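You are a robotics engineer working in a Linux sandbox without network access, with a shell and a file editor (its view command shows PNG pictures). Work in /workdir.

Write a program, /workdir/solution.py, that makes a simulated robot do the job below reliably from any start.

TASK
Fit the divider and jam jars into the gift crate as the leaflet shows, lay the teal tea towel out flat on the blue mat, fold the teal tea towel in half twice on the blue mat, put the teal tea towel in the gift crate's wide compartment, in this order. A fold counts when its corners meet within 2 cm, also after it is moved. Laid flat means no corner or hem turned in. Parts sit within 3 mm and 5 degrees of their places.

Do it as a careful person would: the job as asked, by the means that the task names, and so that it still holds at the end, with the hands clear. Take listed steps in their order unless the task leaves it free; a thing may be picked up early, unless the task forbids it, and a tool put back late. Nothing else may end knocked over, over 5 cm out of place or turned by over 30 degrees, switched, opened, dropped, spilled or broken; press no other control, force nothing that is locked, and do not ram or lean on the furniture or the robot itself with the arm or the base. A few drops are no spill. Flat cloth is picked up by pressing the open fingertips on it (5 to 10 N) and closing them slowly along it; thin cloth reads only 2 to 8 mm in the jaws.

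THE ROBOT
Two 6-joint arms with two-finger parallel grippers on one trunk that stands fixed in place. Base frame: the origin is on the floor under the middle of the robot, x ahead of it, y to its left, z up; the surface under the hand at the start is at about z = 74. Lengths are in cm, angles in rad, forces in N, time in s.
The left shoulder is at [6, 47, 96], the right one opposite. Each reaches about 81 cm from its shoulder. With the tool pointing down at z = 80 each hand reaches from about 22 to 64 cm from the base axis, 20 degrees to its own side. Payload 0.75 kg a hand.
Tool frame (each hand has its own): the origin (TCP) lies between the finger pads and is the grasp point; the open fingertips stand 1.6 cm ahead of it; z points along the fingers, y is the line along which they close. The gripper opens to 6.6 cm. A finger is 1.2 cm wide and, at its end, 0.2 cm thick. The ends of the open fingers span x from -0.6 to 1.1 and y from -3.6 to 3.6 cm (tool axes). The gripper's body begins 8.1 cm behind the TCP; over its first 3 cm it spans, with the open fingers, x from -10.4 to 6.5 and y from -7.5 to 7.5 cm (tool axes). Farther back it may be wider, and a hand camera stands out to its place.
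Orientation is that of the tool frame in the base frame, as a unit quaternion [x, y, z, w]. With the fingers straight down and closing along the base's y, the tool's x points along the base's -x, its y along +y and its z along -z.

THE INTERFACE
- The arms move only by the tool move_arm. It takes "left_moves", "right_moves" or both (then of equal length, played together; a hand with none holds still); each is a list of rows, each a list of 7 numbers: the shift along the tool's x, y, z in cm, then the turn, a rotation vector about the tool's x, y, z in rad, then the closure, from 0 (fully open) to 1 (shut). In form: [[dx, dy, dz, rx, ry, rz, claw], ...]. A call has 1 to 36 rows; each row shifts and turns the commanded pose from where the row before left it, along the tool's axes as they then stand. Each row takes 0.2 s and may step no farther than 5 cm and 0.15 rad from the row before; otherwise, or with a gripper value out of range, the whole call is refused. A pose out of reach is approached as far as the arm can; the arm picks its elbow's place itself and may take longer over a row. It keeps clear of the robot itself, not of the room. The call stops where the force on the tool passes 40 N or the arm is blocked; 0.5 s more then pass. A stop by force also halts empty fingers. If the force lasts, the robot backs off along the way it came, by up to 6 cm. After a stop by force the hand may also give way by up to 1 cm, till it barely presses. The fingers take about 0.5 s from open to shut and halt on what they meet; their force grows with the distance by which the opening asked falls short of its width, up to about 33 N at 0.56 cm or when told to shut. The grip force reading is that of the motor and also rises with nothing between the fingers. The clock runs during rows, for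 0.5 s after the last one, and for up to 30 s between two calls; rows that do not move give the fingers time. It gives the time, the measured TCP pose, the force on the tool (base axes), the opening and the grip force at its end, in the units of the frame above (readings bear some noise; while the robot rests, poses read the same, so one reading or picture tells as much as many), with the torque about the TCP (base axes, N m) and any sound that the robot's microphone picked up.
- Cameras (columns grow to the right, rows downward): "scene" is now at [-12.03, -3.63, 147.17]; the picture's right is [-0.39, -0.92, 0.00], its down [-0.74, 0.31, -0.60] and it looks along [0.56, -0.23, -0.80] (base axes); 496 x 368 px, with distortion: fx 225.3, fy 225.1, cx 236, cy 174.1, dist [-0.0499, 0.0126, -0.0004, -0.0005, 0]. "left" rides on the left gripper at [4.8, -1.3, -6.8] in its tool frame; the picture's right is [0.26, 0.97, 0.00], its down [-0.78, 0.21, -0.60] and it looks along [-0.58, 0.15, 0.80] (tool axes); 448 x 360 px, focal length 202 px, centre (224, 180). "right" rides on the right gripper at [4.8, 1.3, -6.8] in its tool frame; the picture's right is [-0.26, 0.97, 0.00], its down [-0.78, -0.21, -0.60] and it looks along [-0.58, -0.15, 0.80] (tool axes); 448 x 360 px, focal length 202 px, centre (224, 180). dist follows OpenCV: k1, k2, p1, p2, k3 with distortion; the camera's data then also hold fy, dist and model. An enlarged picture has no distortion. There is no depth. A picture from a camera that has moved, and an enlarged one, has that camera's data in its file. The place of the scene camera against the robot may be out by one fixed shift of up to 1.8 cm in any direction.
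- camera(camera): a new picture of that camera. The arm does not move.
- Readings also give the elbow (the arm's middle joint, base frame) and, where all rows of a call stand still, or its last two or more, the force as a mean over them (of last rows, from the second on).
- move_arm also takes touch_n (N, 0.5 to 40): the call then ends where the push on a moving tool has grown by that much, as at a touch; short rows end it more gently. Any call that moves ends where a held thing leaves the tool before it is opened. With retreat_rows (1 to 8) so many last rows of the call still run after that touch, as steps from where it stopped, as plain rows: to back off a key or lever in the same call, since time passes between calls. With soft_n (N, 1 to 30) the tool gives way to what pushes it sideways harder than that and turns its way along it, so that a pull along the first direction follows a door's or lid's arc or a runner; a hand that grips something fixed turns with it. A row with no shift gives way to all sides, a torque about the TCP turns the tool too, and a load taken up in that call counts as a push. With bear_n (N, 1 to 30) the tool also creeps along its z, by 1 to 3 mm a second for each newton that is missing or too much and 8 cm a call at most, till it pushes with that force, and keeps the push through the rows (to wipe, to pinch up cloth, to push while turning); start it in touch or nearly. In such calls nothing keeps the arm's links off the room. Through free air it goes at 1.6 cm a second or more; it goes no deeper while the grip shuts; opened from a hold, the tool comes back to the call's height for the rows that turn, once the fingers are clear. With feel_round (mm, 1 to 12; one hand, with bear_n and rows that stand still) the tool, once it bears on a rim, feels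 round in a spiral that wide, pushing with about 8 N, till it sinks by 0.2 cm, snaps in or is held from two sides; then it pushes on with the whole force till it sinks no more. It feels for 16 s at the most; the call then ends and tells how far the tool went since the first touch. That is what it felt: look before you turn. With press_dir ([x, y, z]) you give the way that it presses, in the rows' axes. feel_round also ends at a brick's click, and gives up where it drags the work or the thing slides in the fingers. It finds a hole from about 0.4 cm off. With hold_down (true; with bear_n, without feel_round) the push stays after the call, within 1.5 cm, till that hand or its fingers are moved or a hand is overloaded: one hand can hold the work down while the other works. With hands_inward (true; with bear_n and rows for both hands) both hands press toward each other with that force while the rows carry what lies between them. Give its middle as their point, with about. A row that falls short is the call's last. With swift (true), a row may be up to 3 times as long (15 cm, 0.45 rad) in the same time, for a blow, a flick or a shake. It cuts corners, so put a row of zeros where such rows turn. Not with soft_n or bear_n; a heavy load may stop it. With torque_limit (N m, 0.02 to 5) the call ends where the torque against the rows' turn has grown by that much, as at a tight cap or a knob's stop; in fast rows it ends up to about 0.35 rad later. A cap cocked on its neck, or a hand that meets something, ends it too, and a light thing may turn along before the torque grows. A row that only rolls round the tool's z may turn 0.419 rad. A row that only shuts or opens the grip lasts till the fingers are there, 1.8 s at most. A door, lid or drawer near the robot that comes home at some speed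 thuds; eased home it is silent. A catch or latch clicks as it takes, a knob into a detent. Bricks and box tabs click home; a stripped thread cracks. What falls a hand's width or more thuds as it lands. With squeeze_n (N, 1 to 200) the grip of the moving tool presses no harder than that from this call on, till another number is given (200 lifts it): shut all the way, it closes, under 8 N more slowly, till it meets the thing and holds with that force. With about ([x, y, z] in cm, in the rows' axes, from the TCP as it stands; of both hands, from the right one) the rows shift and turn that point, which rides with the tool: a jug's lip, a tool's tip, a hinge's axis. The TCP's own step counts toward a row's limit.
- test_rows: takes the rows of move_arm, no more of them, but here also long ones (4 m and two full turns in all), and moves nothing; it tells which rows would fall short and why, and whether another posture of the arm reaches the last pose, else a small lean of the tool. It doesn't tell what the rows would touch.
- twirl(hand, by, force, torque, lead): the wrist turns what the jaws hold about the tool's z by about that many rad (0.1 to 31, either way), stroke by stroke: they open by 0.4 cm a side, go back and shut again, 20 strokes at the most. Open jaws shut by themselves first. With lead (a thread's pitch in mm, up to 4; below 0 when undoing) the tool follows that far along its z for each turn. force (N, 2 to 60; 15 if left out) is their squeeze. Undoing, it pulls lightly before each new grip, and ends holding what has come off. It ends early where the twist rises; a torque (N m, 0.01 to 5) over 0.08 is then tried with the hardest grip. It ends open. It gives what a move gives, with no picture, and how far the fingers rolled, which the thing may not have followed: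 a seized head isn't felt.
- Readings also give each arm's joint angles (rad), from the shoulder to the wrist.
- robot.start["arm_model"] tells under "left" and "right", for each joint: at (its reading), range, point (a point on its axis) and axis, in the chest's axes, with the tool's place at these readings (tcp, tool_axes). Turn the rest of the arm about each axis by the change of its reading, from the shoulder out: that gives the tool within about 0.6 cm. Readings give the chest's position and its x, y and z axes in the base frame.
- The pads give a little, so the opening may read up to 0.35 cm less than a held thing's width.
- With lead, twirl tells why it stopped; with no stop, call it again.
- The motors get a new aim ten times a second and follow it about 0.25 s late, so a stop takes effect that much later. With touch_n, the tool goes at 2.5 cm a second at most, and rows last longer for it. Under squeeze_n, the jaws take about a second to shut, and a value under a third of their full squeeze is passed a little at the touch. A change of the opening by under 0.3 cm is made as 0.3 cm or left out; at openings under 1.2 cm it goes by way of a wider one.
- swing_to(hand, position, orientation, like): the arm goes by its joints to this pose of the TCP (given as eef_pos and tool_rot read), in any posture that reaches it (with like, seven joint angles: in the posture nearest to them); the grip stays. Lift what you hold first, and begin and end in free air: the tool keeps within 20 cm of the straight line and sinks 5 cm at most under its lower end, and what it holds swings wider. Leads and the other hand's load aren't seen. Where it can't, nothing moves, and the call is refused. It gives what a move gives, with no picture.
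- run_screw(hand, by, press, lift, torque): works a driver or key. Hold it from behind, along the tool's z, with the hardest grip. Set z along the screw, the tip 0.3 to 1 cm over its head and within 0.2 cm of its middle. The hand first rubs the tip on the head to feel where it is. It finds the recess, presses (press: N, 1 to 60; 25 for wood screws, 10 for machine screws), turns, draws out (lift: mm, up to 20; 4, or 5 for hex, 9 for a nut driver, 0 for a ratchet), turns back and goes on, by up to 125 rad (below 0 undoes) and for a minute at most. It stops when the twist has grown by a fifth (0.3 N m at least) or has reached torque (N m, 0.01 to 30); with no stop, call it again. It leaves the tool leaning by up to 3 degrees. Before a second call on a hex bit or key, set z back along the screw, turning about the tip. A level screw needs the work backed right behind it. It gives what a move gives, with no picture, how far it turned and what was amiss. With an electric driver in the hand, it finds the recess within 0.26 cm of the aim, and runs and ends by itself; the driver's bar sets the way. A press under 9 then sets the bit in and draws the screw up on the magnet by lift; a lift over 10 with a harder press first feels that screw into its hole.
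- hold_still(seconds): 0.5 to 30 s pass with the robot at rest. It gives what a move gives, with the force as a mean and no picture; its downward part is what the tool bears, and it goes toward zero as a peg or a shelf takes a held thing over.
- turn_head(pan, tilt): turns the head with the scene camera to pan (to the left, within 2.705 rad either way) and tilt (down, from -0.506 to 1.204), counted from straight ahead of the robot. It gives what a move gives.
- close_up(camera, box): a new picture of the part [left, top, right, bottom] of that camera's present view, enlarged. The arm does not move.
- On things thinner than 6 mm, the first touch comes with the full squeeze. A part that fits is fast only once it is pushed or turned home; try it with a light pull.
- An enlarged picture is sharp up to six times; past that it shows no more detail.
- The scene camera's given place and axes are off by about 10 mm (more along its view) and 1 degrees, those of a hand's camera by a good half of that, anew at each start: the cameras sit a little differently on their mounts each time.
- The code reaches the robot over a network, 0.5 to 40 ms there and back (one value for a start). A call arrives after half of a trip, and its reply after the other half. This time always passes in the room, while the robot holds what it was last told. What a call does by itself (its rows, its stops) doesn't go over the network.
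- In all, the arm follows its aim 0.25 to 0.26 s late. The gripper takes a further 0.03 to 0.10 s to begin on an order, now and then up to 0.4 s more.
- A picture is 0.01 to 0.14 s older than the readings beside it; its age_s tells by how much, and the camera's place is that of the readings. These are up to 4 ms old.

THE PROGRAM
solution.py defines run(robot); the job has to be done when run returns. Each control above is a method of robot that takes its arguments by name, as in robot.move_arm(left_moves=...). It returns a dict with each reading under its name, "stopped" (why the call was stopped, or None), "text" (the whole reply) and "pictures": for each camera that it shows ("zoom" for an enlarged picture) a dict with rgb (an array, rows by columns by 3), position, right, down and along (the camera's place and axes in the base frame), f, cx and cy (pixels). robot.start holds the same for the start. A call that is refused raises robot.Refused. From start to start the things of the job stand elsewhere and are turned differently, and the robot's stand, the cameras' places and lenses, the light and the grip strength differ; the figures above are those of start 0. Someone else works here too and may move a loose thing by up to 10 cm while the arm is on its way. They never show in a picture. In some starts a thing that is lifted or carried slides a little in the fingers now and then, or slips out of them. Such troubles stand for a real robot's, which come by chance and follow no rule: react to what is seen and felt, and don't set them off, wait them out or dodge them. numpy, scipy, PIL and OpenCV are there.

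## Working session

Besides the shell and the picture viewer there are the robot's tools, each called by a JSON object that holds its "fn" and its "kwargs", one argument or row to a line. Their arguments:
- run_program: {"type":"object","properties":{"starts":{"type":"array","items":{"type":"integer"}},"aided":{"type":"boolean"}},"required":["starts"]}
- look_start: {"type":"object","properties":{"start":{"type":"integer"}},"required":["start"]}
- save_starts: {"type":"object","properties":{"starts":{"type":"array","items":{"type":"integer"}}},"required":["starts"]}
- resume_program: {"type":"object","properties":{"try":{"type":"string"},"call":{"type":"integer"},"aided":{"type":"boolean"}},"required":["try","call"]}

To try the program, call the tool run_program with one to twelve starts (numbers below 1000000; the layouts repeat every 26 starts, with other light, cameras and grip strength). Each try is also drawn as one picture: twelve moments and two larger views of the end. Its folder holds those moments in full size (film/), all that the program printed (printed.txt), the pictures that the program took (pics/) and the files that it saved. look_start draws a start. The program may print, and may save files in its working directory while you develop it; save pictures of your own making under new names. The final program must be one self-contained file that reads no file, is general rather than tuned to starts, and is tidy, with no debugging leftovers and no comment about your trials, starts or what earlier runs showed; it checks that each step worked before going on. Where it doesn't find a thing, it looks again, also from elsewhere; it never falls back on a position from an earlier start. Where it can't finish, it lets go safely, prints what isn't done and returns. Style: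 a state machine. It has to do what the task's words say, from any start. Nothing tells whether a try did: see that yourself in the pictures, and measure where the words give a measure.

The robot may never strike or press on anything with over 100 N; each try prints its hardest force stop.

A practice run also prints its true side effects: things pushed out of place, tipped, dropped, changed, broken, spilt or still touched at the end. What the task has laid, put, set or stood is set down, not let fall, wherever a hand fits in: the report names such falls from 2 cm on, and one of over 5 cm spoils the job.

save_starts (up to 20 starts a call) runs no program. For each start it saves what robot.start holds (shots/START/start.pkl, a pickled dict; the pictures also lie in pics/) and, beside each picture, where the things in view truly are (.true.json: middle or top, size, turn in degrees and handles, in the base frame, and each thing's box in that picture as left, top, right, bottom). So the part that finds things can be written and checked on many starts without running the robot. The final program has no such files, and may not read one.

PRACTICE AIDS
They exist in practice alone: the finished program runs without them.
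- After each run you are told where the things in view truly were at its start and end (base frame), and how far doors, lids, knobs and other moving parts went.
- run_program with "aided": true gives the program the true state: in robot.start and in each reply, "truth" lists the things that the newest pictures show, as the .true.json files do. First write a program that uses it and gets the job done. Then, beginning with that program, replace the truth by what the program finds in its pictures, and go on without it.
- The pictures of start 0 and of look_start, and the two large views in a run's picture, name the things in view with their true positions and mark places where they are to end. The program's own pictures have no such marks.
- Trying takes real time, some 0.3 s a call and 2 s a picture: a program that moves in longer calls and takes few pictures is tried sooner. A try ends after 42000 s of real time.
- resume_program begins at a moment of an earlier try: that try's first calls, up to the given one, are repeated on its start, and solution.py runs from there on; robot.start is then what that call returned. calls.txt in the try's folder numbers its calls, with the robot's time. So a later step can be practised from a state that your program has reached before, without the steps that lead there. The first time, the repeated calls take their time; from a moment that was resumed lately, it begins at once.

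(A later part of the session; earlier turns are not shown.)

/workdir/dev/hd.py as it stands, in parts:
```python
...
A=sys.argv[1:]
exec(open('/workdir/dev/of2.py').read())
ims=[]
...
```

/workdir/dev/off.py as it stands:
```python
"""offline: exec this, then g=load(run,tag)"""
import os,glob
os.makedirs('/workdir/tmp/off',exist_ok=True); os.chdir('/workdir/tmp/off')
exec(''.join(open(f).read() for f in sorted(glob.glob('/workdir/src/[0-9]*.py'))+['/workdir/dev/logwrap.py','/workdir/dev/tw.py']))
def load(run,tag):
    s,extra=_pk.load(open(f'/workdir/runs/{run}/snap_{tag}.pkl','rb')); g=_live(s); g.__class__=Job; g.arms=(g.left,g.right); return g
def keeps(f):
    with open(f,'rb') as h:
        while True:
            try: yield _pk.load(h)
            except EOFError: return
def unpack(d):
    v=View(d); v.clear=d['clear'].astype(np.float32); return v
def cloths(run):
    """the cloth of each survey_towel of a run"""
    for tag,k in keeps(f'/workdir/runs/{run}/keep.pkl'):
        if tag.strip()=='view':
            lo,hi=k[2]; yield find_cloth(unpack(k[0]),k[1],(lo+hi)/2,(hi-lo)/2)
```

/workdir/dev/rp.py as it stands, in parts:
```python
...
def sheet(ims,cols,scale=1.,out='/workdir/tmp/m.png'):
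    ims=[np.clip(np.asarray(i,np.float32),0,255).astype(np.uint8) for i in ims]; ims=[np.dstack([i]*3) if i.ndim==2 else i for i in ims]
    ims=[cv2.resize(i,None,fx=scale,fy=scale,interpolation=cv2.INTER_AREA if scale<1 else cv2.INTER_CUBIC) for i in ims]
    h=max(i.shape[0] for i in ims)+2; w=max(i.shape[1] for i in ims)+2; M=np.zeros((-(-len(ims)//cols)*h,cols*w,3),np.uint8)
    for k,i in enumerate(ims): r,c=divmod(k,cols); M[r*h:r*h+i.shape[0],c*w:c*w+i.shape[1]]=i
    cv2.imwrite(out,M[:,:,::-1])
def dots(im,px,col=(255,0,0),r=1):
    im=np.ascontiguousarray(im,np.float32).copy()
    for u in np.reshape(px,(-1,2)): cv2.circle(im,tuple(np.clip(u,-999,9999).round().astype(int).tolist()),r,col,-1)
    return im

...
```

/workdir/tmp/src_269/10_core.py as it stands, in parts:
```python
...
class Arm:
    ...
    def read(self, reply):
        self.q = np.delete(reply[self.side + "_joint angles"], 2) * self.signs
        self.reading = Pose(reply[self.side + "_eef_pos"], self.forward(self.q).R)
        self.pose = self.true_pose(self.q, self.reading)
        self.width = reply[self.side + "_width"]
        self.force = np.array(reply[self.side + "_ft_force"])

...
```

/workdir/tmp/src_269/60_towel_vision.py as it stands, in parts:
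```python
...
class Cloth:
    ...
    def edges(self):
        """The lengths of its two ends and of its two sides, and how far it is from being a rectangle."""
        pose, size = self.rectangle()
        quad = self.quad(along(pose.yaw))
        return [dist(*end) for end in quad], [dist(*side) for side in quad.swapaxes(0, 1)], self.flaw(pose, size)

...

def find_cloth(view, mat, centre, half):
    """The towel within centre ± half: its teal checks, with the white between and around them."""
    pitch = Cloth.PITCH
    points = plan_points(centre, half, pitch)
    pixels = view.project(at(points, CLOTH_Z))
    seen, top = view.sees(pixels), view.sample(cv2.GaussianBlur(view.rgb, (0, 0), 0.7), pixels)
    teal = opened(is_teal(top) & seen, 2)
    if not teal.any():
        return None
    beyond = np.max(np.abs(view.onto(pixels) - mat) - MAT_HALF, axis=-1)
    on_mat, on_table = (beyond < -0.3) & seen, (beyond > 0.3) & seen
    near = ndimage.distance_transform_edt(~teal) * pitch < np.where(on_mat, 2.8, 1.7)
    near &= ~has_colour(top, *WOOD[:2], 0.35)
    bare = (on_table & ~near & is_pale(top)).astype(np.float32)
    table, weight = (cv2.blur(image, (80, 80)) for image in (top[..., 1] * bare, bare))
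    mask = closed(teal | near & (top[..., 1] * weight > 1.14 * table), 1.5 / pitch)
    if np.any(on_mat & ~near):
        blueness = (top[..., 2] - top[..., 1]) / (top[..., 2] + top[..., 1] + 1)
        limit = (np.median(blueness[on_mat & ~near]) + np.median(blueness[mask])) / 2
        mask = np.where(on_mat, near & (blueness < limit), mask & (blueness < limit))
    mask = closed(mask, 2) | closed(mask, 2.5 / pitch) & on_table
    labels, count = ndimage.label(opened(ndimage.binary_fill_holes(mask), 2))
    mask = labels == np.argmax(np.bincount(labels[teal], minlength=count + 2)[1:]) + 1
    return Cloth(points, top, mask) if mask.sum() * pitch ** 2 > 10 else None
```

```bash
cd /workdir && ls runs/269_start4003 | head -30; grep -n 'edges\|STATE\|state\|RETRY' runs/269_start4003/dbg.txt | cut -c1-220 | tail -80
```

```text
calls.txt
dbg.txt
film
film.png
keep.pkl
log.pkl
pics
printed.txt
snap_0.pkl
snap_175.pkl
snap_178.pkl
snap_194.pkl
snap_205.pkl
snap_208.pkl
snap_224.pkl
snap_244.pkl
snap_247.pkl
snap_250.pkl
snap_258.pkl
snap_261.pkl
snap_290.pkl
snap_293.pkl
snap_310.pkl
snap_313.pkl
snap_342.pkl
snap_345.pkl
snap_362.pkl
snap_365.pkl
snap_394.pkl
snap_397.pkl
1:STATE set_up 0
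5:STATE leaflet 42
7:STATE check_crate 44
12:STATE place_divider 50
24:STATE check_crate 76
29:STATE place_jars 82
68:RETRY place_jars a part slipped out of the fingers
69:STATE check_crate 175
72:STATE check_strays 178
76:STATE stand_jar 194
80:STATE check_crate 205
83:STATE check_strays 208
87:STATE place_jars 224
97:STATE check_crate 244
100:STATE check_towel 247
104:  edges [10.1 16.9] [29.1 41.3] 8.4
106:STATE spread 250
111:STATE check_towel 258
115:  edges [20.4  7.9] [33.5 39.5] 7.9
117:STATE spread 261
131:STATE check_towel 290
135:  edges [33.2 33.3] [44.6 45. ] 0.8
137:STATE first_fold 293
146:STATE check_towel 310
150:  edges [16.6 14.6] [44.7 44.4] 2.6
152:STATE spread 313
166:STATE check_towel 342
170:  edges [33.  33.1] [43.8 43.9] 0.5
172:STATE first_fold 345
181:STATE check_towel 362
185:  edges [16.8 14.5] [44.6 44.6] 2.8
187:STATE spread 365
201:STATE check_towel 394
205:  edges [28.8 32.6] [44.9 43. ] 3.8
207:STATE smooth 397
209:RETRY smooth the towel is out of reach
210:STATE check_towel 397
214:  edges [28.6 33. ] [44.9 43. ] 3.8
216:STATE smooth 400
218:RETRY smooth the towel is out of reach
219:STATE check_towel 400
223:  edges [28.8 32.7] [44.9 43. ] 3.8
225:STATE smooth 403
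227:RETRY smooth the towel is out of reach
228:STATE check_towel 403
232:  edges [28.6 32.9] [45. 43.] 3.8
234:STATE spread 406
248:STATE check_towel 435
252:  edges [28.  33.1] [45.8 43.1] 3.7
254:STATE spread 438
268:STATE check_towel 467
272:  edges [31.1 33. ] [44.8 44.9] 1.1
274:STATE smooth 470
281:STATE check_towel 480
285:  edges [32.  33.1] [45.3 45.1] 0.8
287:STATE first_fold 483
296:STATE check_towel 500
300:  edges [16.3 17. ] [44.4 44.4] 0.6
302:STATE second_fold 503
322:STATE check_towel 528
326:  edges [16.6 17. ] [22.6 22.1] 0.7
328:STATE slide_back 531
333:STATE check_towel 538
337:  edges [16.4 17.1] [22.7 22.8] 0.7
339:STATE put_away 541
356:STATE check_packed 578
```

```bash
cd /workdir && cat dev/tv.py; cat dev/of2.py
```

```text
"""tv.py RUNPREFIX [cols] [scale]: plan views kept by see()"""
exec(open('/workdir/dev/rp.py').read())
ims=[]
for run in sorted(glob.glob('/workdir/runs/'+sys.argv[1]+'_*'*('start' not in sys.argv[1])),key=lambda r:int(r.split('start')[1].split('_')[0])):
    for tag,k in kept(run):
        if 'rect' not in tag: continue
        top,p0,out,oc=k; px=lambda p:((np.array(p)[...,:2]-p0)/.15)[...,::-1]
        im=dots(top,px(out),(255,0,0),0)
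        if oc is not None:
            for c,col in zip(oc,((255,0,0),(255,255,0),(0,255,0),(255,0,255))): im=dots(im,px(c),col,2)
        im=np.ascontiguousarray(im[::-1,::-1]); cv2.putText(im,run.split('start')[1],(3,14),0,.5,(0,0,0),2); ims.append(im)
if len(sys.argv)>4: ims=eval('ims[%s]'%sys.argv[4])
sheet(ims,int(sys.argv[2]) if len(sys.argv)>2 else 4,float(sys.argv[3]) if len(sys.argv)>3 else .8)
exec(open('/workdir/dev/rp.py').read()); exec(open('/workdir/dev/off.py').read())
def view_at(run,tag,n):
    g=load(run,tag); r=Replay('/workdir/runs/'+run); r.n=n-1; p=getattr(r,r.L[n][0])()['pictures']; return g,View(list(p.values())[0],g.scene.pose)
```

```bash
cd /workdir && python3 dev/tv.py 269_start4003 4 0.8 2:10
```

```text
(no output)
```

View /workdir/tmp/m.png

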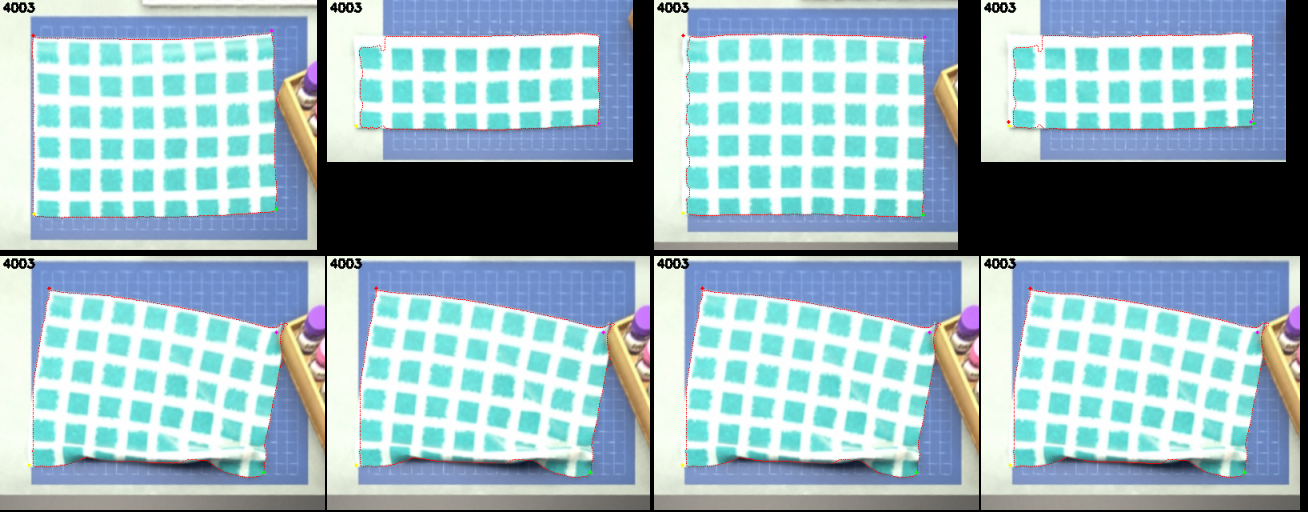

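```bash
cd /workdir && cat dev/off.py; cat src/70_folder.py
```

```text
"""offline: exec this, then g=load(run,tag)"""
import os,glob
os.makedirs('/workdir/tmp/off',exist_ok=True); os.chdir('/workdir/tmp/off')
exec(''.join(open(f).read() for f in sorted(glob.glob('/workdir/src/[0-9]*.py'))+['/workdir/dev/logwrap.py','/workdir/dev/tw.py']))
def load(run,tag):
    s,extra=_pk.load(open(f'/workdir/runs/{run}/snap_{tag}.pkl','rb')); g=_live(s); g.__class__=Job; g.arms=(g.left,g.right); return g
def keeps(f):
    with open(f,'rb') as h:
        while True:
            try: yield _pk.load(h)
            except EOFError: return
def unpack(d):
    v=View(d); v.clear=d['clear'].astype(np.float32); return v
def cloths(run):
    """the cloth of each survey_towel of a run"""
    for tag,k in keeps(f'/workdir/runs/{run}/keep.pkl'):
        if tag.strip()=='view':
            lo,hi=k[2]; yield find_cloth(unpack(k[0]),k[1],(lo+hi)/2,(hi-lo)/2)


# ---------------------------------------------------------------- handling the towel

EMPTY, FOUR_LAYERS = 0.07, 0.395
EASY_REACH, FAR_REACH = 54.5, 63.0
LANDING = ((-1.5, 4.5), (0.5, 2.6), (0.4, 1.6), (0, 0.5))
STROKE_ROLL = 0.02
INSET, OVERHANG, WIPE_LAG = 6.0, 2.4, 1.0
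RIGHTWARD = np.array([0.0, -1.0])
SCOOP = ((1.3, 0.2, 0.25, 6), (3, 2, 0.6, 6), (3.2, 0.4, 0.7, 5.5), (3, 0.3, 0.8, 4.5))


def lean_of(pose):
    return float(np.arccos(np.clip(-pose.R[2, 2], -1, 1)))


def holds_cloth(arm):
    return arm.claw > 0.99 and arm.width > EMPTY


def lowest_edge(pose):
    """Where along the tool's x the fingertips bear on the mat."""
    return float(np.interp(pose.R[2, 0], [-0.06, 0.06], [1.1, -0.6]))


def routes_of(stops):
    """Turns a series of {arm: pose} into {arm: poses}."""
    stops = list(stops)
    return {arm: [stop[arm] for stop in stops] for arm in stops[0]}


class CornerGrip:
    """A way to pinch a corner. The outer fingertip starts at `start` from its tip and sweeps along `inward`, which
    is a mix of the corner's two edges."""

    def __init__(self, arm, corner, mix, side):
        self.arm, self.tip, self.inward = arm, corner.p, unit(mix @ corner.sides)
        self.start, self.bite = (1.7 - 0.7 * np.array(mix)) @ corner.sides, 4.0 if all(mix) else 4.5
        self.yaw = heading(self.inward) + side * np.pi / 2
        self.cost = None

    def spot(self, tip, spin):
        return tip + rot_z(spin)[:2, :2] @ (self.start + self.bite * self.inward)


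class Folder(Packer):
    """Spreads and folds the towel. Heights are those of the fingertips over the mat."""

    def __init__(self, robot):
        super().__init__(robot)
        self.cloth = self.fetched = None

    # -- looking

    def survey_towel(self):
        self.park()
        centre, half = np.array([47.0, -5.0]), np.array([30.0, 60.0])
        self.cloth = self.search(lambda view: find_cloth(view, self.mat, centre, half), centre, half)
        if self.cloth is None:
            raise Retry("the towel is not in view")
        self.sight_cloth(*self.cloth.surroundings())
        return self.cloth

    def sight_cloth(self, centre, half):
        cloth = find_cloth(self.survey(centre, half), self.mat, centre, half)
        if cloth is None:
            raise Retry("the towel is not where it was")
        self.cloth = cloth

    def teal_on_mat(self, points):
        """Which points of a raster on the mat show teal."""
        low, high = points.min(axis=(0, 1)), points.max(axis=(0, 1))
        return teal_at(self.survey((low + high) / 2, np.maximum((high - low) / 2, 12)), at(points, CLOTH_Z))

    def table_edge(self, x):
        """The y at which the table ends to the left of the mat: there the picture falls off to the darker floor."""
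        centre, half = (x, self.mat[1] + MAT_HALF[1] + 20), (8, 14)
        view, points = self.survey(centre, half), plan_points(centre, half, 0.1)
        red = np.median(view.sample(view.rgb[..., 0], view.project(at(points, TABLE_Z))), axis=0)
        return points[0, ndimage.gaussian_filter1d(red, 2, order=1).argmin(), 1]

    def check_unmoved(self):
        outside = ndimage.distance_transform_edt(~self.cloth.mask & ~self.cloth.teal) * Cloth.PITCH > 0.8
        strayed = np.sum(opened(self.teal_on_mat(self.cloth.points), 2) & outside) * Cloth.PITCH ** 2
        dbg('  strayed %.1f' % strayed)  # DBG
        if strayed > 8:
            raise Retry("the towel is not where it was")

    # -- poses

    def tool(self, arm, xy, height, yaw, lean=(0.0, 0.0), level=False):
        """The pose that has the fingertips at this place, pitched about the closing line if something is in its way."""
        for pitch in sorted(np.linspace(-0.25, 0.25, 11), key=abs):
            pose = arm.reach(at(xy, CLOTH_Z + height), yaw, lean + pitch * along(yaw), level, 0.08 if height < 1 else 0.03)
            if pose and self.is_clear(pose):
                return pose.raised(-lowest_edge(pose) * pose.R[2, 0])
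        raise Retry("the towel is out of reach")

    def blade(self, arm, xy, height, inward, roll, width):
        """The pose, rolled back from `inward`, that has the lower fingertip at this place."""
        tip = at(xy, CLOTH_Z + height) + at(inward * np.cos(roll), np.sin(roll)) * width / 2
        yaw = heading(across(inward) * np.sign(across(inward)[0]))
        for lean in np.arange(0, 0.5, 0.02):
            R = turn(np.cross(at(inward, 0), UP) * roll) @ pointing_down(yaw, lean * along(yaw))
            pose = Pose(tip - FINGERTIP * R[:, 2], R)
            if arm.margin(pose) > 0.04 and arm.inverse(pose)[2] > 0.9 and self.is_clear(pose):
                return pose.raised(-lowest_edge(pose) * R[2, 0])
        raise Retry("the towel is out of reach")

    def held_corner(self, grip, tip, height, spin):
        """The tool's pose with the pinched corner's tip over `tip`, turned by `spin` from how it lay."""
        return self.tool(grip.arm, grip.spot(tip, spin), height, grip.yaw + spin, level=height < 3)

    def room_to_crate(self, points):
        return np.max(np.abs(self.crate.inv()(at(points, TABLE_Z))[:, :2]) - CRATE_HALF, axis=1).min()

    def corner_grips(self, arm, corner, stops, mixes):
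        """The grips that can pinch the corner and take it through the stops (tip, height, spin), the best first."""
        stops, options = [(corner.p, 0, 0), *stops], []
        for (rank, mix), side in itertools.product(enumerate(mixes), (-1, 1)):
            grip = CornerGrip(arm, corner, mix, side)
            try:
                first = self.held_corner(grip, *stops[0])
                grip.start = grip.start - 0.6 * lowest_edge(first) * first.R[:2, 0]
                poses = [self.held_corner(grip, *stop) for stop in stops]
            except Retry:
                continue
            rolls = np.array([arm.inverse(pose)[5] for pose in poses])
            fingers = corner.p + grip.start + np.outer(np.arange(-1.5, grip.bite + 2), grip.inward)
            if (lean_of(poses[0]) < 0.6 and np.all(np.abs(np.diff(rolls + [spin for *_, spin in stops])) < np.pi)
                    and self.room_to_crate(fingers) > 1.5):
                grip.cost = 0.4 * rank + lean_of(poses[0]) + 0.5 * lean_of(poses[-1]) + 0.01 * np.abs(rolls).max()
                options.append(grip)
        return sorted(options, key=lambda grip: grip.cost)

    # -- gripping

    def stroke(self, stops, openings, force, leave=1.5 * UP):
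        """Presses the fingertips on the cloth and takes them through the stops ({arm: pose}) and their openings."""
        first, rows, wait = stops[0], {}, 7
        self.move({arm: [pose.raised(9), pose.raised(3)] for arm, pose in first.items()}, opening=openings[0])
        if not any(map(holds_cloth, self.arms)):
            self.check_unmoved()
        self.move({arm: [pose.raised(0.9)] for arm, pose in first.items()}, step=1.0)
        for arm, poses in routes_of([first] * wait + stops).items():
            lead = first[arm].R.T @ arm.command.R
            rows[arm] = arm.rows([Pose(arm.command.p + pose.p - first[arm].p, pose.R @ lead) for pose in poses],
                                 map(claw_for, [openings[0]] * wait + list(openings)))
        self.send(rows, bear_n=force, press_dir=np.mean([arm.command.R.T @ -UP for arm in rows], axis=0).tolist())
        for arm, pose in stops[-1].items():
            dbg('pinch', arm.side, arm.width, arm.pose.p - pose.p, 'lean %.2f' % lean_of(first[arm]))  # DBG
            self.jump(arm, pose.shifted(leave))
            dbg_hand(self, arm)  # DBG

    def wipe(self, pulls, count=14):
        """Slides the cloth over the mat under the fingertips; `pulls` is {arm: (spot, shift)}."""

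        def route(arm, spot, shift):
            return first_that_works(lambda yaw: [self.tool(arm, xy, 0, yaw, level=True) for xy in np.linspace(spot, spot + shift, count)],
                                    heading(spot - arm.shoulder[:2]) + np.array([0, 2.7, -2.7]))

        routes = [route(arm, *pull) for arm, pull in pulls.items()]
        self.stroke([dict(zip(pulls, poses)) for poses in zip(*routes)], [1.5] * count, 3)

    def close_on(self, poses_at, opening, force):
        """Shuts the fingers slowly along the cloth; poses_at gives {arm: pose} for an opening."""
        openings = opening * np.r_[np.linspace(1, 0, 15), 0, 0]
        self.stroke([poses_at(width) for width in openings], openings, force)

    def pinch(self, grip):
        """The inner fingertip stays put, a hair higher than the outer one, which sweeps the corner toward it."""
        meeting = self.held_corner(grip, grip.tip, 0, 0)

        def poses_at(width):
            roll = 0.05 / max(width, 1.5)
            R = turn(np.cross(at(grip.inward, 0), UP) * roll) @ meeting.R
            return {grip.arm: Pose(meeting(FINGERTIP * UP) + at(-grip.inward, roll) * width / 2 - FINGERTIP * R[:, 2], R)}

        self.close_on(poses_at, grip.bite, 5)
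        return grip.arm.width > EMPTY

    def pinch_corner(self, grip):
        """A pinch that misses may shift the corner, so it is looked for again before a wider one."""
        for grip.bite in grip.bite + np.array([0, 1.5, 0.7]):
            if self.pinch(grip):
                break
            self.park(grip.arm)
            self.sight_cloth(*self.cloth.surroundings())
            grip.tip = self.cloth.corner_near(grip.tip).p
        self.check_cloth(grip.arm)

    def pin(self, arm, spot, away):
        """Holds the cloth down with the shut fingers, the hand leaning back toward `away` and its own shoulder."""
        leans = [-0.8 * unit(away + share * unit(arm.shoulder[:2] - spot)) for share in (0, 0.5, 1, 2, 10)]
        axes = [pointing_down(heading(across(lean) * np.sign(across(lean)[0])), lean) for lean in leans]
        for spot in spot + np.outer(np.arange(0, 7), away):
            pose = max((Pose(at(spot, CLOTH_Z) - FINGERTIP * R[:, 2], R) for R in axes), key=lambda p: min(arm.margin(p), 0.3))
            if arm.margin(pose) > 0.02:
                break
        else:
            raise Retry("the towel is out of reach")
        self.go(arm, pose.shifted(at(8 * away, 9)), pose.raised(3), opening=0)
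        self.go(arm, pose.raised(1.2), step=0.6)
        self.press(arm, 3, np.zeros((8, 3)), [0] * 8, hold_down=True)
        dbg('pinch pin', arm.tip - at(spot, TABLE_Z), 'margin %.2f' % arm.margin(pose))  # DBG

    def unpin(self, arm, away):
        self.go(arm, arm.pose.raised(3), arm.pose.shifted(at(15 * away, 12)), step=1.5, free=False)
        self.jump(arm, arm.pose)
        self.park(arm)

    def glide(self, arm, pose, *keys):
        """Takes the hand evenly through pose(*key) for these keys, whose last number is the fingers' opening."""
        keys = [*np.concatenate([np.linspace(a, b, 7)[1:] for a, b in zip(keys, keys[1:])]), keys[-1]]
        self.send({arm: arm.rows(arm.commands([pose(*key) for key in keys]), [claw_for(key[-1]) for key in keys])})

    def take_hems(self, arm, helper, near, far, inward, thinnest):
        """Scoops the lower finger under all layers of the folded towel's end, next to the crease at the corner `far`,
        where they stand highest, slides it toward the free corners and shuts. The helper pins the towel meanwhile.
        If what the fingers hold is too thin for four layers, they draw out again."""
        nearward, aside = unit(near - far), dist(near, far) - INSET

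        def pose(aside, depth, height, roll, width):
            return self.blade(arm, far + depth * inward + aside * nearward, height, inward, roll, width)

        scoop, ready, shut = [(1.5, *key) for key in SCOOP], (aside, 3.7, 0.3, 0.8, 4.5), (aside, 3.7, 0.6, 0.8, 0)
        self.stroke([{arm: pose(1.5, depth, 0, 0.25, 6)} for depth in np.linspace(-1.2, 1, 9)], [6] * 9, 2, at(0.3 * inward, 0.2))
        self.glide(arm, pose, *scoop)
        dbg_hand(self, arm, 'scooped')  # DBG
        self.pin(helper, far + 8.5 * inward + 2.5 * nearward, inward)
        self.glide(arm, pose, *np.linspace(scoop[-1], (aside, *SCOOP[-1]), 3), ready)
        self.glide(arm, pose, ready, shut)
        dbg('pinch', arm.width, arm.tip); dbg_hand(self, arm, 'shut'); dbg_towel(self, 'held', False)  # DBG
        if arm.width < thinnest:
            self.glide(arm, pose, shut, ready, (aside, -2, 0.3, 0.8, 4.5), (aside, -3, 6, 0.6, 4.5))
        self.unpin(helper, inward)
        self.check_cloth(arm)

    def check_cloth(self, *arms):
        if not all(map(holds_cloth, arms)):
            raise Retry("the towel is not in the fingers")

    def draw(self, routes, step):
        """Moves the hands that hold the towel."""
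        self.move(routes, step=step)
        self.check_cloth(*routes)

    def lift_end(self, arm, poses, corner, outward):
        """Lifts the gripped end of the folded towel; if a layer of its free corner stays on the mat, it is laid back."""
        start = arm.pose
        self.draw({arm: poses}, 1.5)
        patch = corner + plan_points((1.8, 2.5), (1, 1.5), 0.2) @ [-outward, along(0)]
        share = self.teal_on_mat(patch).mean()
        dbg('  behind %.2f' % share); dbg_towel(self, 'lifted', False); dbg_hand(self, arm)  # DBG
        if share > 0.08:
            self.draw({arm: [*poses[-2::-1], start]}, 1.0)
            self.slip_off([arm], outward, 5.5)
            raise Retry("the fingers missed a layer of the towel")

    def settle(self):
        """Lets the hanging cloth stop swinging."""
        self.note(self.robot.hold_still(seconds=1.5))
        dbg_towel(self, 'hang')  # DBG

    def slip_off(self, arms, way, length=4.0):
        """Opens the fingers with the lower one staying put, and draws that one out from under the cloth."""
        shares, rows = np.linspace(0, 1, 6)[1:], {}
        for arm in arms:
            lift = arm.command.R[:, 1] * np.sign(arm.command.R[:, 1] @ at(-way, 1))
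            rows[arm] = arm.rows([arm.command.shifted(1.25 * lift * t) for t in shares], map(claw_for, 2.5 * shares))
        self.send(rows)
        path = [at(out * way, up) for out, up in ((length - 1.5, 0.8), (length, 3), (length, 8))]
        self.move({arm: [arm.within_reach(arm.pose.shifted(shift)) for shift in path] for arm in arms}, step=1.0)
< truncated lines 293-329 >
...    self.go(arm, arm.pose.raised(4))

    def draw_nearer(self, arm, corner):
        """Wipes the cloth next to a corner that is out of reach toward the shoulder."""
        spots = self.cloth.points[ndimage.distance_transform_edt(self.cloth.mask) * Cloth.PITCH > 2]
        beyond = np.maximum(np.linalg.norm(spots - arm.shoulder[:2], axis=1) - FAR_REACH, 0)
        spot = spots[np.argmin(np.linalg.norm(spots - corner.p, axis=1) + 10 * beyond)]
        self.wipe({arm: (spot, unit(arm.shoulder[:2] - spot) * min(8, dist(corner.p, arm.shoulder[:2]) + 2 - FAR_REACH))})

    def lay_plans(self, first, second, place, way):
        """Grips and stops for lifting the towel by two corners and laying it down along x (`way` is 1) or back.
        Its lower hem is dragged a little first, so that no corner gets tucked under."""
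        drop, start = TOWEL[1] - 5, np.clip(place[0] - way * 19, 25, 57)
        end = place[0] + TOWEL[1] / 2 - 1.5 if way > 0 else min(place[0] - TOWEL[1] / 2 + 1.5, start - 29.5)
        chord, options = heading(second.p - first.p), []
        for corner, side in ((first, -1), (second, 1)):
            spin = wrap(way * np.pi / 2 - chord) + wrap(chord + np.pi / 2 + side * np.pi / 4 - heading(corner.inward))
            y = place[1] + way * side * (TOWEL[0] / 2 + 0.2)
            lift = [(corner.p + t * ((start, y) - corner.p), height, t * spin)
                    for t, height in ((0.05, 8), (0.5, 22), (1, drop + 3))]
            lay = [((x, y), height, spin) for x, height in (
                (start, drop), (end - way * 20, drop - 2.5), (end - way * 11, drop / 2),
                *((end + way * x, height) for x, height in LANDING))]
            grips = self.corner_grips(self.left if way * side > 0 else self.right, corner, lift + lay,
                                      [(0, 1)[::side], (1, 1)])
            options.append([(grip, lift, lay) for grip in grips])
        return sorted(itertools.product(*options), key=lambda plan: sum(grip.cost for grip, _, _ in plan))

    def has_room(self, plan):
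        """Whether the grippers' bodies stay well apart while they pinch their corners."""
        first, second = (self.held_corner(grip, grip.tip, 0, 0)(np.r_[HAND_BODY, HAND_BODY - 6 * UP]) for grip, _, _ in plan)
        dbg('  test gap %.1f' % np.linalg.norm(first[:, None] - second, axis=-1).min())  # DBG
        return np.linalg.norm(first[:, None] - second, axis=-1).min() > 4.5

    def lay_out(self, plan):
        for grip, _, _ in plan:
            self.pinch_corner(grip)
        self.draw({grip.arm: [self.held_corner(grip, *stop) for stop in lift] for grip, lift, _ in plan}, 2.5)
        self.settle()
        self.draw({grip.arm: [self.held_corner(grip, *stop) for stop in lay] for grip, _, lay in plan}, 1.5)
        dbg_towel(self, 'laid'); [dbg_hand(self, grip.arm) for grip, _, _ in plan]  # DBG
        self.smooth_out(*(grip for grip, _, _ in plan))

    def free_place(self):
        """Where the towel's middle is to lie, its long side along y: on the mat and clear of the crate."""
        corners = QUADRANTS * CRATE_HALF
        rim = self.crate(at(np.linspace(corners, np.roll(corners, 1, axis=0), 30).reshape(-1, 2), 0))
        x = min(45.0, self.mat[0] + 3)
        edge = rim[np.abs(rim[:, 0] - x) < TOWEL[1] / 2 + 2, 1].max(initial=-np.inf)
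        tightest = edge + 0.8 + TOWEL[0] / 2
        return np.array([x, max(np.clip(max(-2, tightest + 1.2), self.mat[1] - 2.5, self.mat[1] + 2.5), tightest)])

    def corner_pairs(self):
        """Pairs of corners that seem to share a long edge, the likeliest first; the cloth lies to the left of it."""
        corners, pairs = self.cloth.corners(), []
        for first, second in itertools.permutations(corners, 2):
            run = {c: (c.index - first.index) % len(self.cloth.outline) * Cloth.STEP for c in corners}
            skipped = max([c.score for c in corners if 0 < run[c] < run[second]], default=0)
            score = (first.score + second.score + 0.1 * (first.hems[1] == second.hems[0]) - max(skipped - 0.4, 0)
                     - 0.03 * max(0, 30 - run[second], run[second] - 49) - 0.012 * max(0, 42 - run[second]))
            if not 30 < run[second] < min(35, 1.12 * dist(first.p, second.p)):
                pairs.append((score + 0.4 * (self.fetched is not None and dist(first.p, self.fetched) < 3), first, second))
        return sorted(pairs, key=lambda pair: -pair[0])

    def spread_further(self):
        """Lays the towel out by two corners, or first brings one of them within reach or away from the other."""
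        pairs, self.fetched = self.corner_pairs()[:4], None
        for _, first, second in pairs:
            way = 1 if along(heading(second.p - first.p) - 0.9)[0] > 0 else -1
            shoulder, x = self.right.shoulder[:2], np.clip(first.p[0] + 1, 31, 37)
            if way > 0 and first.p[0] < 50 and dist(first.p, shoulder) > EASY_REACH + 3:
                return self.slide_corner(self.left, first, np.array([x, shoulder[1] + np.sqrt(EASY_REACH ** 2 - (x - shoulder[0]) ** 2)]))
            plans = self.lay_plans(first, second, self.free_place(), way)
            for plan in filter(self.has_room, plans):
                return self.lay_out(plan)
            if plans and dist(first.p, second.p) < 28:
                return self.slide_corner(plans[0][0][0].arm, first, np.array([max(30, first.p[0] - 4), first.p[1] - 6 * way]))
            if not plans and way > 0 and dist(second.p, self.left.shoulder[:2]) > FAR_REACH:
                return self.draw_nearer(self.left, second)
        raise Retry("no two corners of the towel are within reach")

    def lying(self):
        """The cloth's middle, the way along it to the right, and its size."""
        pose, size = self.cloth.rectangle()
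        return pose.p[:2], along(pose.yaw) * -np.sign(np.sin(pose.yaw)), size

    def pull_taut(self):
        """Wipes the corners of the worse long edge apart and outward, which unrolls its hem and flattens humps."""
        middle, way = self.cloth.rectangle(TOWEL)[0].p[:2], self.lying()[1]
        axes = np.array([way, across(way)])

        def flaw(side):
            edge = middle + np.linspace((-1, side), (1, side), 40) * TOWEL / 2 @ axes
            return np.linalg.norm(edge[:, None] - self.cloth.outline, axis=-1).min(axis=1).max()

        side, pulls = max((-1, 1), key=flaw), {}
        for arm, end, corner in zip(self.arms, (-1, 1), self.cloth.quad(way)[:, (side + 1) // 2]):
            outward = axes * [[end], [side]]
            lack = np.maximum(TOWEL / 2 - outward @ (corner - middle), 0)
            pulls[arm] = corner - (2.2, 1.2) @ outward, (lack + (1.1, 0.5)) @ outward
        self.wipe(pulls)

    def unroll_corner(self):
        """Wipes the cloth inward from a corner that is tucked under, so that it rolls out."""
        crease, inward, width = self.cloth.dog_ears()[0]
        self.wipe({self.left if inward[1] < 0 else self.right: (crease + (3 + width / 2) * inward, 0.85 * width * inward)}, 20)

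    # -- folding

    def fold_lengthwise(self):
        """Lifts the towel by the middles of its short edges, so that it hangs doubled, and lays it down hems first."""
        left, right = self.cloth.quad(self.lying()[1]).mean(axis=1)
        middle, way = (left + right) / 2, unit(right - left)

        def plan(option):
            flip, y = option

            def hands(middle, height, way=(0.0, -1.0), trail=0.0, stretch=0.15):
                half = np.multiply(way, dist(left, right) / 2 - 1.6 + stretch)
                return {arm: self.tool(arm, middle + side * half, height, heading(way) + yaw, -trail * across(way), True)
                        for arm, side, yaw in zip(self.arms, (-1, 1), (0, flip))}

            return hands(middle, 0, way, stretch=0), [hands(middle, 7, way), hands(middle, 17.5, way), hands((24, y), 17.5)], [
                hands((x, y), height, trail=trail) for x, height, trail in (
                    (24, 15.5, 0), (32.5, 12.5, 0.05), (38.75, 6.5, 0.3), (43, 2.5, 0.5), (45, 0.8, 0.5))]

        gather, lift, lay = first_that_works(plan, list(itertools.product((np.pi, 0), self.free_place()[1] + np.arange(6))))
        self.close_on(lambda _: gather, 5, 6)
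        self.check_cloth(*self.arms)
        self.draw(routes_of(lift), 2.5)
        self.settle()
        self.draw(routes_of(lay), 1.5)
        dbg_towel(self, 'down')  # DBG
        self.slip_off(self.arms, along(0))

    def overhang(self, edge):
        """Slides the strip to the left till its end juts over the table's edge; the hand ends beyond that."""
        middle, way, size = self.lying()
        arm, end = self.left, self.cloth.quad(way)[0].mean(axis=0)
        shift = np.array([0, edge + OVERHANG + WIPE_LAG - end[1]])
        self.wipe({arm: (end + (OVERHANG + 2.5) * way, shift)}, 27)
        self.go(arm, arm.pose.raised(6), self.blade(arm, (end[0], edge + 8), 5, RIGHTWARD, 1.2, 4), opening=4)
        self.sight_cloth(middle + shift, size[::-1] / 2 + 6)
        dbg_towel(self, 'over', False); dbg_cloth(self); dbg('  edge', round(edge, 2), self.mat, self.cloth.quad(self.lying()[1]).ravel())  # DBG

    def take_overhang(self, x, edge, jut):
        """Takes the jutting end by its faces. The lower finger rises under the drooping hem and goes outward with it;
        if the hem curls up in the grip, it tries again from farther out."""
        arm, under = self.left, (0.7, -3, 4.5)

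        def pose(out, height, width):
            return self.blade(arm, (x, edge + out), height, RIGHTWARD, 1.2, width)

        for out in max(0.9, jut - 1.35) + np.array([0, 0.3, 0.6]):
            self.go(arm, pose(7, 2, 4.5), pose(5, *under[1:]), pose(*under), step=1.0, opening=4.5)
            self.glide(arm, pose, under, (out, -0.4, 3), (out, -0.1, 0))
            dbg('pinch', arm.width, arm.tip, 'jut %.1f' % jut); dbg_hand(self, arm, 'shut'); dbg_towel(self, 'held', False)  # DBG
            if EMPTY < arm.width < 0.6:
                return
            self.glide(arm, pose, (out, -0.1, 0), (out, -2, 4.5), (6, -2, 4.5))
        raise Retry("the towel's end is not in the fingers")

    def fold_crosswise(self):
        """Rolls the strip's left end over onto its right one, which may creep meanwhile and so is sighted again."""
        arm, height, (middle, _, size) = self.left, 5.0, self.lying()
        edge = self.table_edge(middle[0])
        self.overhang(edge)
        way = self.lying()[1]
        corner, hem = self.cloth.quad(way)[1, 0], np.outer(np.arange(1, 5, 0.5), across(way))
        corner = corner + self.cloth.reach_along(corner + hem, way) * way
        near, corner[0] = self.cloth.near_side(edge - 2), self.cloth.near_side(corner[1] + 4)
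        self.take_overhang(near + INSET, edge, corner[1] + size[0] - edge)
        start = arm.tip[:2]
        inset, bite = start[0] - near, size[0] - (corner - start) @ way
        end = corner + (inset + 0.1) * across(way) - (bite + 0.9) * way
        dbg('  near %.2f' % near, corner)  # DBG
        self.draw({arm: [self.blade(arm, start, 1, way, 0.8, 0), self.tool(arm, start + way, 2, heading(across(way)))]}, 1.5)
        dbg_hand(self, arm); dbg_towel(self, 'dragged', False); dbg('  inset %.1f lip %.1f' % (inset, bite), way)  # DBG

        def roll_to(stops, step):
            self.draw({arm: [self.tool(arm, xy, z, heading(across(way)), -trail * way) for xy, z, trail in stops]}, step)

        roll_to([(start + 1.5 * way, 0.7 * height, 0.2), (start + 5 * way, height, 0.5), (start + 15 * way, height, 0.5),
                 (end - 10 * way, height, 0.4), (end - 4 * way, height, 0.3)], 1.5)
        self.sight_cloth(corner + inset * across(way), (14, 14))
        end = end + self.cloth.reach_along(corner + hem, way) * way
        dbg_towel(self, 'rolled', False); dbg_cloth(self); dbg('  crept', end, arm.tip)  # DBG
        roll_to([(end - 1.8 * way, height, 0.3), (end, 1.2, 0.3)], 1.0)
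        dbg_towel(self, 'down'); dbg_hand(self, arm)  # DBG
        self.slip_off([arm], way)

    # -- stowing

    def too_far_left(self):
        """By how much the folded towel juts over the mat's left edge or lies beyond the right hand's reach."""
        y = self.cloth.outline[:, 1]
        return max(y.max() - self.mat[1] - MAT_HALF[1], y.min() + 2)

    def slide_right(self):
        way = self.lying()[1]
        spot = self.cloth.quad(way)[1].mean(axis=0) - 4.5 * way
        self.wipe({self.left: (spot, (self.too_far_left() + 1.5 + WIPE_LAG) * RIGHTWARD)}, 20)

    def stow_plan(self, offset):
        """Tool poses that lay the hanging towel along the wide compartment, and the way they lead. The towel's middle
        hangs `offset` cm toward the tool's yaw from the fingers."""
        arm, plans = self.right, []
        for side, facing in itertools.product((-1, 1), repeat=2):
            way = side * self.crate.R[:2, 1]
            try:
                poses = [self.tool(arm, self.crate([WIDE_X - facing * offset, side * y, 0]), CRATE_FLOOR + height,
                                   heading(facing * self.crate.R[:2, 0]), -trail * way) for y, height, trail in (
                    (-14, 30, 0), (-14, 23, 0), (-11, 19, 0), (-9, 17, 0), (-2, 9.5, 0.1), (5, 3, 0.2), (7, 1.2, 0.2))]
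            except Retry:
                continue
            plans.append((abs(arm.inverse(poses[0])[5]) + 2 * (side == facing), poses, way))
        if not plans:
            raise Retry("the wide compartment is out of reach")
        return min(plans, key=lambda plan: plan[0])[1:]

    def stow(self, thinnest):
        arm, way = self.right, self.lying()[1]
        near, far = self.cloth.quad(way)[1]
        (hang, *lay), onward = self.stow_plan(dist(near, far) / 2 - INSET - 0.7)
        self.take_hems(arm, self.left, near, far, -way, thinnest)
        lift = [self.tool(arm, arm.tip[:2] - back * way, height, heading(across(way)))
                for back, height in ((0.5, 3.5), (4, 5.5), (6, 12), (10, 22), (10, 30))]
        self.lift_end(arm, lift[:2], near, way)
        self.draw({arm: [*lift[2:], hang]}, 1.5)
        self.settle()
        self.draw({arm: lay}, 1.2)
        dbg_towel(self, 'down'); dbg_hand(self, arm)  # DBG
        self.slip_off([arm], onward)

    def shows_stowed_towel(self, view):
        """Whether the towel lies smooth in the wide compartment, with nothing of it over the rim."""
        pitch = 0.2
        points = plan_points((WIDE_X, 0), WIDE_HALF + 6, pitch)
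        outside = np.any(np.abs(points - (WIDE_X, 0)) > WIDE_HALF + 0.6, axis=-1)
        on_floor, on_rim = (teal_at(view, self.crate(at(points, z))) for z in (CRATE_FLOOR + 0.5, CRATE_RIM))
        dbg('stowed? %.0f %.1f %.3f' % (on_floor.sum() * 0.04, opened(on_rim & outside, 1).sum() * 0.04, rumpled_share(on_floor, pitch)))  # DBG
        return (on_floor.sum() * pitch ** 2 > 110 and opened(on_rim & outside, 1).sum() * pitch ** 2 < 4
                and rumpled_share(on_floor, pitch) < 0.07)
```

```bash
cd /workdir && cat > dev/cmp9.py <<'E'
exec(open('/workdir/dev/of2.py').read())
src=open('/workdir/src/60_towel_vision.py').read()
fc=src[src.index('def find_cloth'):]
new=fc.replace("(top[..., 1] * weight > 1.14 * table)","(top[..., 1] * weight > np.minimum(1.14 * table, (table + 255 * weight) / 2))").replace("    if np.any(on_mat & ~near)","    global TAB; TAB=np.percentile(top[...,1][bare>0],[50,95]) if bare.any() else None\n    if np.any(on_mat & ~near)")
assert new!=fc
for run in sorted(glob.glob('/workdir/runs/'+sys.argv[1])):
    run=os.path.basename(run)
    if not os.path.exists(f'/workdir/runs/{run}/keep.pkl'): continue
    exec(fc); a=[c.edges() for c in cloths(run) if c]
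    exec(new); b=[];T=[]
    for c in cloths(run):
        if c: b.append(c.edges()); T.append(TAB)
    print(run,'table',np.round(np.max([t for t in T if t is not None],axis=0)) if any(t is not None for t in T) else None)
    for x,y in zip(a,b):
        x=np.r_[x[0],x[1],x[2]];y=np.r_[y[0],y[1],y[2]]
        if np.abs(x-y).max()>.15: print('   ',x.round(1),'->',y.round(1))
E
time python3 dev/cmp9.py '269_*'; time python3 dev/cmp9.py '263_*'
```

```text
269_start209 table [208. 217.]
269_start4003 table [254. 255.]
    [10.1 16.9 29.1 41.3  8.4] -> [10.7 17.5 28.7 42.3  8. ]
    [20.4  7.9 33.5 39.5  7.9] -> [20.5 11.7 35.  34.7  7.6]
    [33.2 33.3 44.6 45.   0.8] -> [33.2 33.  44.6 46.   1. ]
    [16.6 14.6 44.7 44.4  2.6] -> [16.6 16.8 45.5 45.9  1.2]
    [33.  33.1 43.8 43.9  0.5] -> [33.  33.2 45.  44.7  0.9]
    [16.8 14.5 44.6 44.6  2.8] -> [17.  17.1 45.2 45.8  1.2]
    [28.8 32.6 44.9 43.   3.8] -> [28.8 32.8 44.9 44.5  4.2]
    [28.6 33.  44.9 43.   3.8] -> [28.6 32.9 44.9 44.5  4.1]
    [28.8 32.7 44.9 43.   3.8] -> [28.8 32.9 44.7 44.4  4.1]
    [28.6 32.9 45.  43.   3.8] -> [28.6 32.9 45.  44.6  4.2]
    [28.  33.1 45.8 43.1  3.7] -> [28.  33.1 45.8 43.9  4.2]
    [31.1 33.  44.8 44.9  1.1] -> [31.1 32.3 44.8 46.1  0.9]
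    [32.  33.1 45.3 45.1  0.8] -> [32.  32.8 45.3 46.   0.8]
    [16.3 17.  44.4 44.4  0.6] -> [16.3 18.3 44.4 45.6  0.9]
    [16.6 17.  22.6 22.1  0.7] -> [16.6 16.3 23.9 24.4  2.1]
269_start524 table [185. 191.]
269_start88 table [192. 205.]
269_start89 table [181. 200.]
269_start90 table [180. 222.]
269_start91 table [179. 181.]
269_start92 table [194. 199.]
269_start93 table [167. 210.]
269_start94 table [197. 199.]
269_start95 table [193. 241.]
269_start96 table [176. 179.]
263_start76 table [175. 188.]
263_start77 table [204. 212.]
    [16.6 15.6 45.5 45.2  0.6] -> [16.6 15.8 45.3 45.3  0.6]
263_start78 table [177. 213.]
263_start79 table [146. 157.]
263_start80 table [163. 180.]
263_start81 table [162. 185.]
263_start82 table [181. 186.]
263_start83 table [177. 181.]
263_start84 table [215. 253.]
263_start85 table [159. 162.]
263_start86 table [188. 193.]
263_start87 table [192. 196.]
real	0m7.790s
user	0m7.568s
sys	0m0.483s

real	0m7.130s
user	0m6.915s
sys	0m0.477s
```

```bash
cd /workdir && cat > dev/cmp9b.py <<'E'
exec(open('/workdir/dev/of2.py').read())
src=open('/workdir/src/60_towel_vision.py').read()
fc=src[src.index('def find_cloth'):]
new=fc.replace("(top[..., 1] * weight > 1.14 * table)","(top[..., 1] * weight > np.minimum(1.14 * table, (table + 255 * weight) / 2))").replace("    if np.any(on_mat & ~near)","    global TAB,BARE; BARE=bare; TAB=np.percentile(top[...,1][bare>0],[5,50,95]) if bare.any() else None\n    if np.any(on_mat & ~near)")
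exec(new); ims=[]
for i,c in enumerate(cloths(sys.argv[1])):
    print(i,TAB,BARE.sum())
    px=lambda p:((np.array(p)[...,:2]-c.points[0,0])/.15)[...,::-1]
    im=dots(c.top,px(c.outline),(255,0,0),0)
    ims.append(np.ascontiguousarray(im[::-1,::-1]))
sheet(eval('ims[%s]'%sys.argv[2]),3,1.2)
E
python3 dev/cmp9b.py 269_start4003 -6:; grep -n "def is_pale" -A4 src/*.py; grep -n "def survey" -A22 src/30_rig.py; grep -n "class View" -A30 src/20_vision.py
```

```text
0 [230.04 248.24 254.06] 20657.0
1 [227.7  248.28 254.34] 22178.0
2 [185.02 249.63 254.87] 19343.0
3 [230.91 254.17 254.93] 9560.0
4 [209.77 251.06 254.87] 12912.0
5 [230.63 254.08 254.93] 9843.0
6 [197.54 251.08 254.89] 14816.0
7 [200.57 251.25 254.89] 14611.0
8 [196.87 250.65 254.89] 14685.0
9 [206.77 252.27 254.89] 14065.0
10 [200.7 252.7 254.9] 14000.0
11 [205.7  253.21 254.92] 12846.0
12 [198.39 251.07 254.89] 15350.0
13 [237.03 254.3  254.93] 6837.0
14 [239.25 254.23 254.94] 7196.0
15 [244.11 254.42 254.95] 5454.0
src/20_vision.py:78:def is_pale(rgb):
src/20_vision.py-79-    return (np.ptp(rgb, axis=-1) < 0.25 * rgb.max(axis=-1)) & (rgb[..., 1] > 90)
src/20_vision.py-80-
src/20_vision.py-81-
src/20_vision.py-82-def find_mat(view):
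37:    def survey(self, centre, half, z=(TABLE_Z, TABLE_Z)):
38-        """An enlarged scene picture of the box over centre ± half."""
39-        corners = np.array([at(np.add(centre, np.multiply(half, s)), h)
40-                            for s in ((-1, -1), (-1, 1), (1, 1), (1, -1)) for h in z])
41-        pixels = self.scene.project(corners)
42-        middle, size = (pixels.max(axis=0) + pixels.min(axis=0)) / 2, np.array(self.scene.rgb.shape[1::-1])
43-        half_box = size * min(0.5, (np.ptp(pixels, axis=0) / size).max() / 2)
44-        middle = np.clip(middle, half_box, size - half_box)
45-        box = [int(v) for v in (*middle - half_box, *middle + half_box)]
46-        view = View(self.robot.close_up(camera="scene", box=box)["pictures"]["zoom"], self.scene.pose)
47-        view.hide(np.array([[x, y, TRUNK_TOP] for x in (0, TRUNK_FRONT) for y in (-65, 65)]))
48-        return view
49-
50-    def look_over(self, arm, xy):
51-        """A picture of the table around this place from high in the hand, which is then parked again."""
52-        way, far = unit(xy - arm.shoulder[:2]), dist(xy, arm.shoulder[:2])
53-        out = np.clip(far - 8, 25, 45)
54-        self.go(arm, arm.reach(at(arm.shoulder[:2] + out * way, TABLE_Z + 25), heading(way),
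55-                               way * np.interp(far - out, [8, 25], [-0.25, 0])), opening=FULL_OPENING)
56-        view = self.look(arm)
57-        self.park(arm)
58-        return view
59-
5:class View:
6-    """A picture without distortion and the pose of the camera that took it (axes: right, down, along)."""
7-
8-    def __init__(self, picture, pose=None):
9-        self.rgb = picture["rgb"].astype(np.float32)
10-        self.f, self.centre = picture["f"], np.array([picture["cx"], picture["cy"]], float)
11-        axes = np.array([picture["right"], picture["down"], picture["along"]], float).T
12-        self.given = Pose(picture["position"], Rotation.from_matrix(axes).as_matrix())
13-        self.pose = pose or self.given
14-        self.clear = np.ones(self.rgb.shape[:2], np.float32)
15-
16-    def project(self, points, pose=None):
17-        p = (pose or self.pose).inv()(points)
18-        return self.centre + self.f * p[..., :2] / np.maximum(p[..., 2:], 0.1)
19-
20-    def rays(self, pixels):
21-        """Directions in the camera's own axes."""
22-        p = (np.asarray(pixels, float) - self.centre) / self.f
23-        return np.concatenate([p, np.ones_like(p[..., :1])], axis=-1)
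24-
25-    def onto(self, pixels, z=TABLE_Z, pose=None):
26-        """Where these pixels lie on the level plane at height z."""
27-        pose = pose or self.pose
28-        d = self.rays(pixels) @ pose.R.T
29-        return pose.p[:2] + d[..., :2] * (z - pose.p[2]) / np.minimum(d[..., 2:], -0.02)
30-
31-    def sample(self, image, pixels):
32-        pixels = np.asarray(pixels, np.float32)
33-        flat = pixels.reshape(-1, pixels.shape[-2] if pixels.ndim > 2 else 1, 2)
34-        values = cv2.remap(image, flat[..., 0], flat[..., 1], cv2.INTER_LINEAR)
35-        return values.reshape(pixels.shape[:-1] + image.shape[2:])
```

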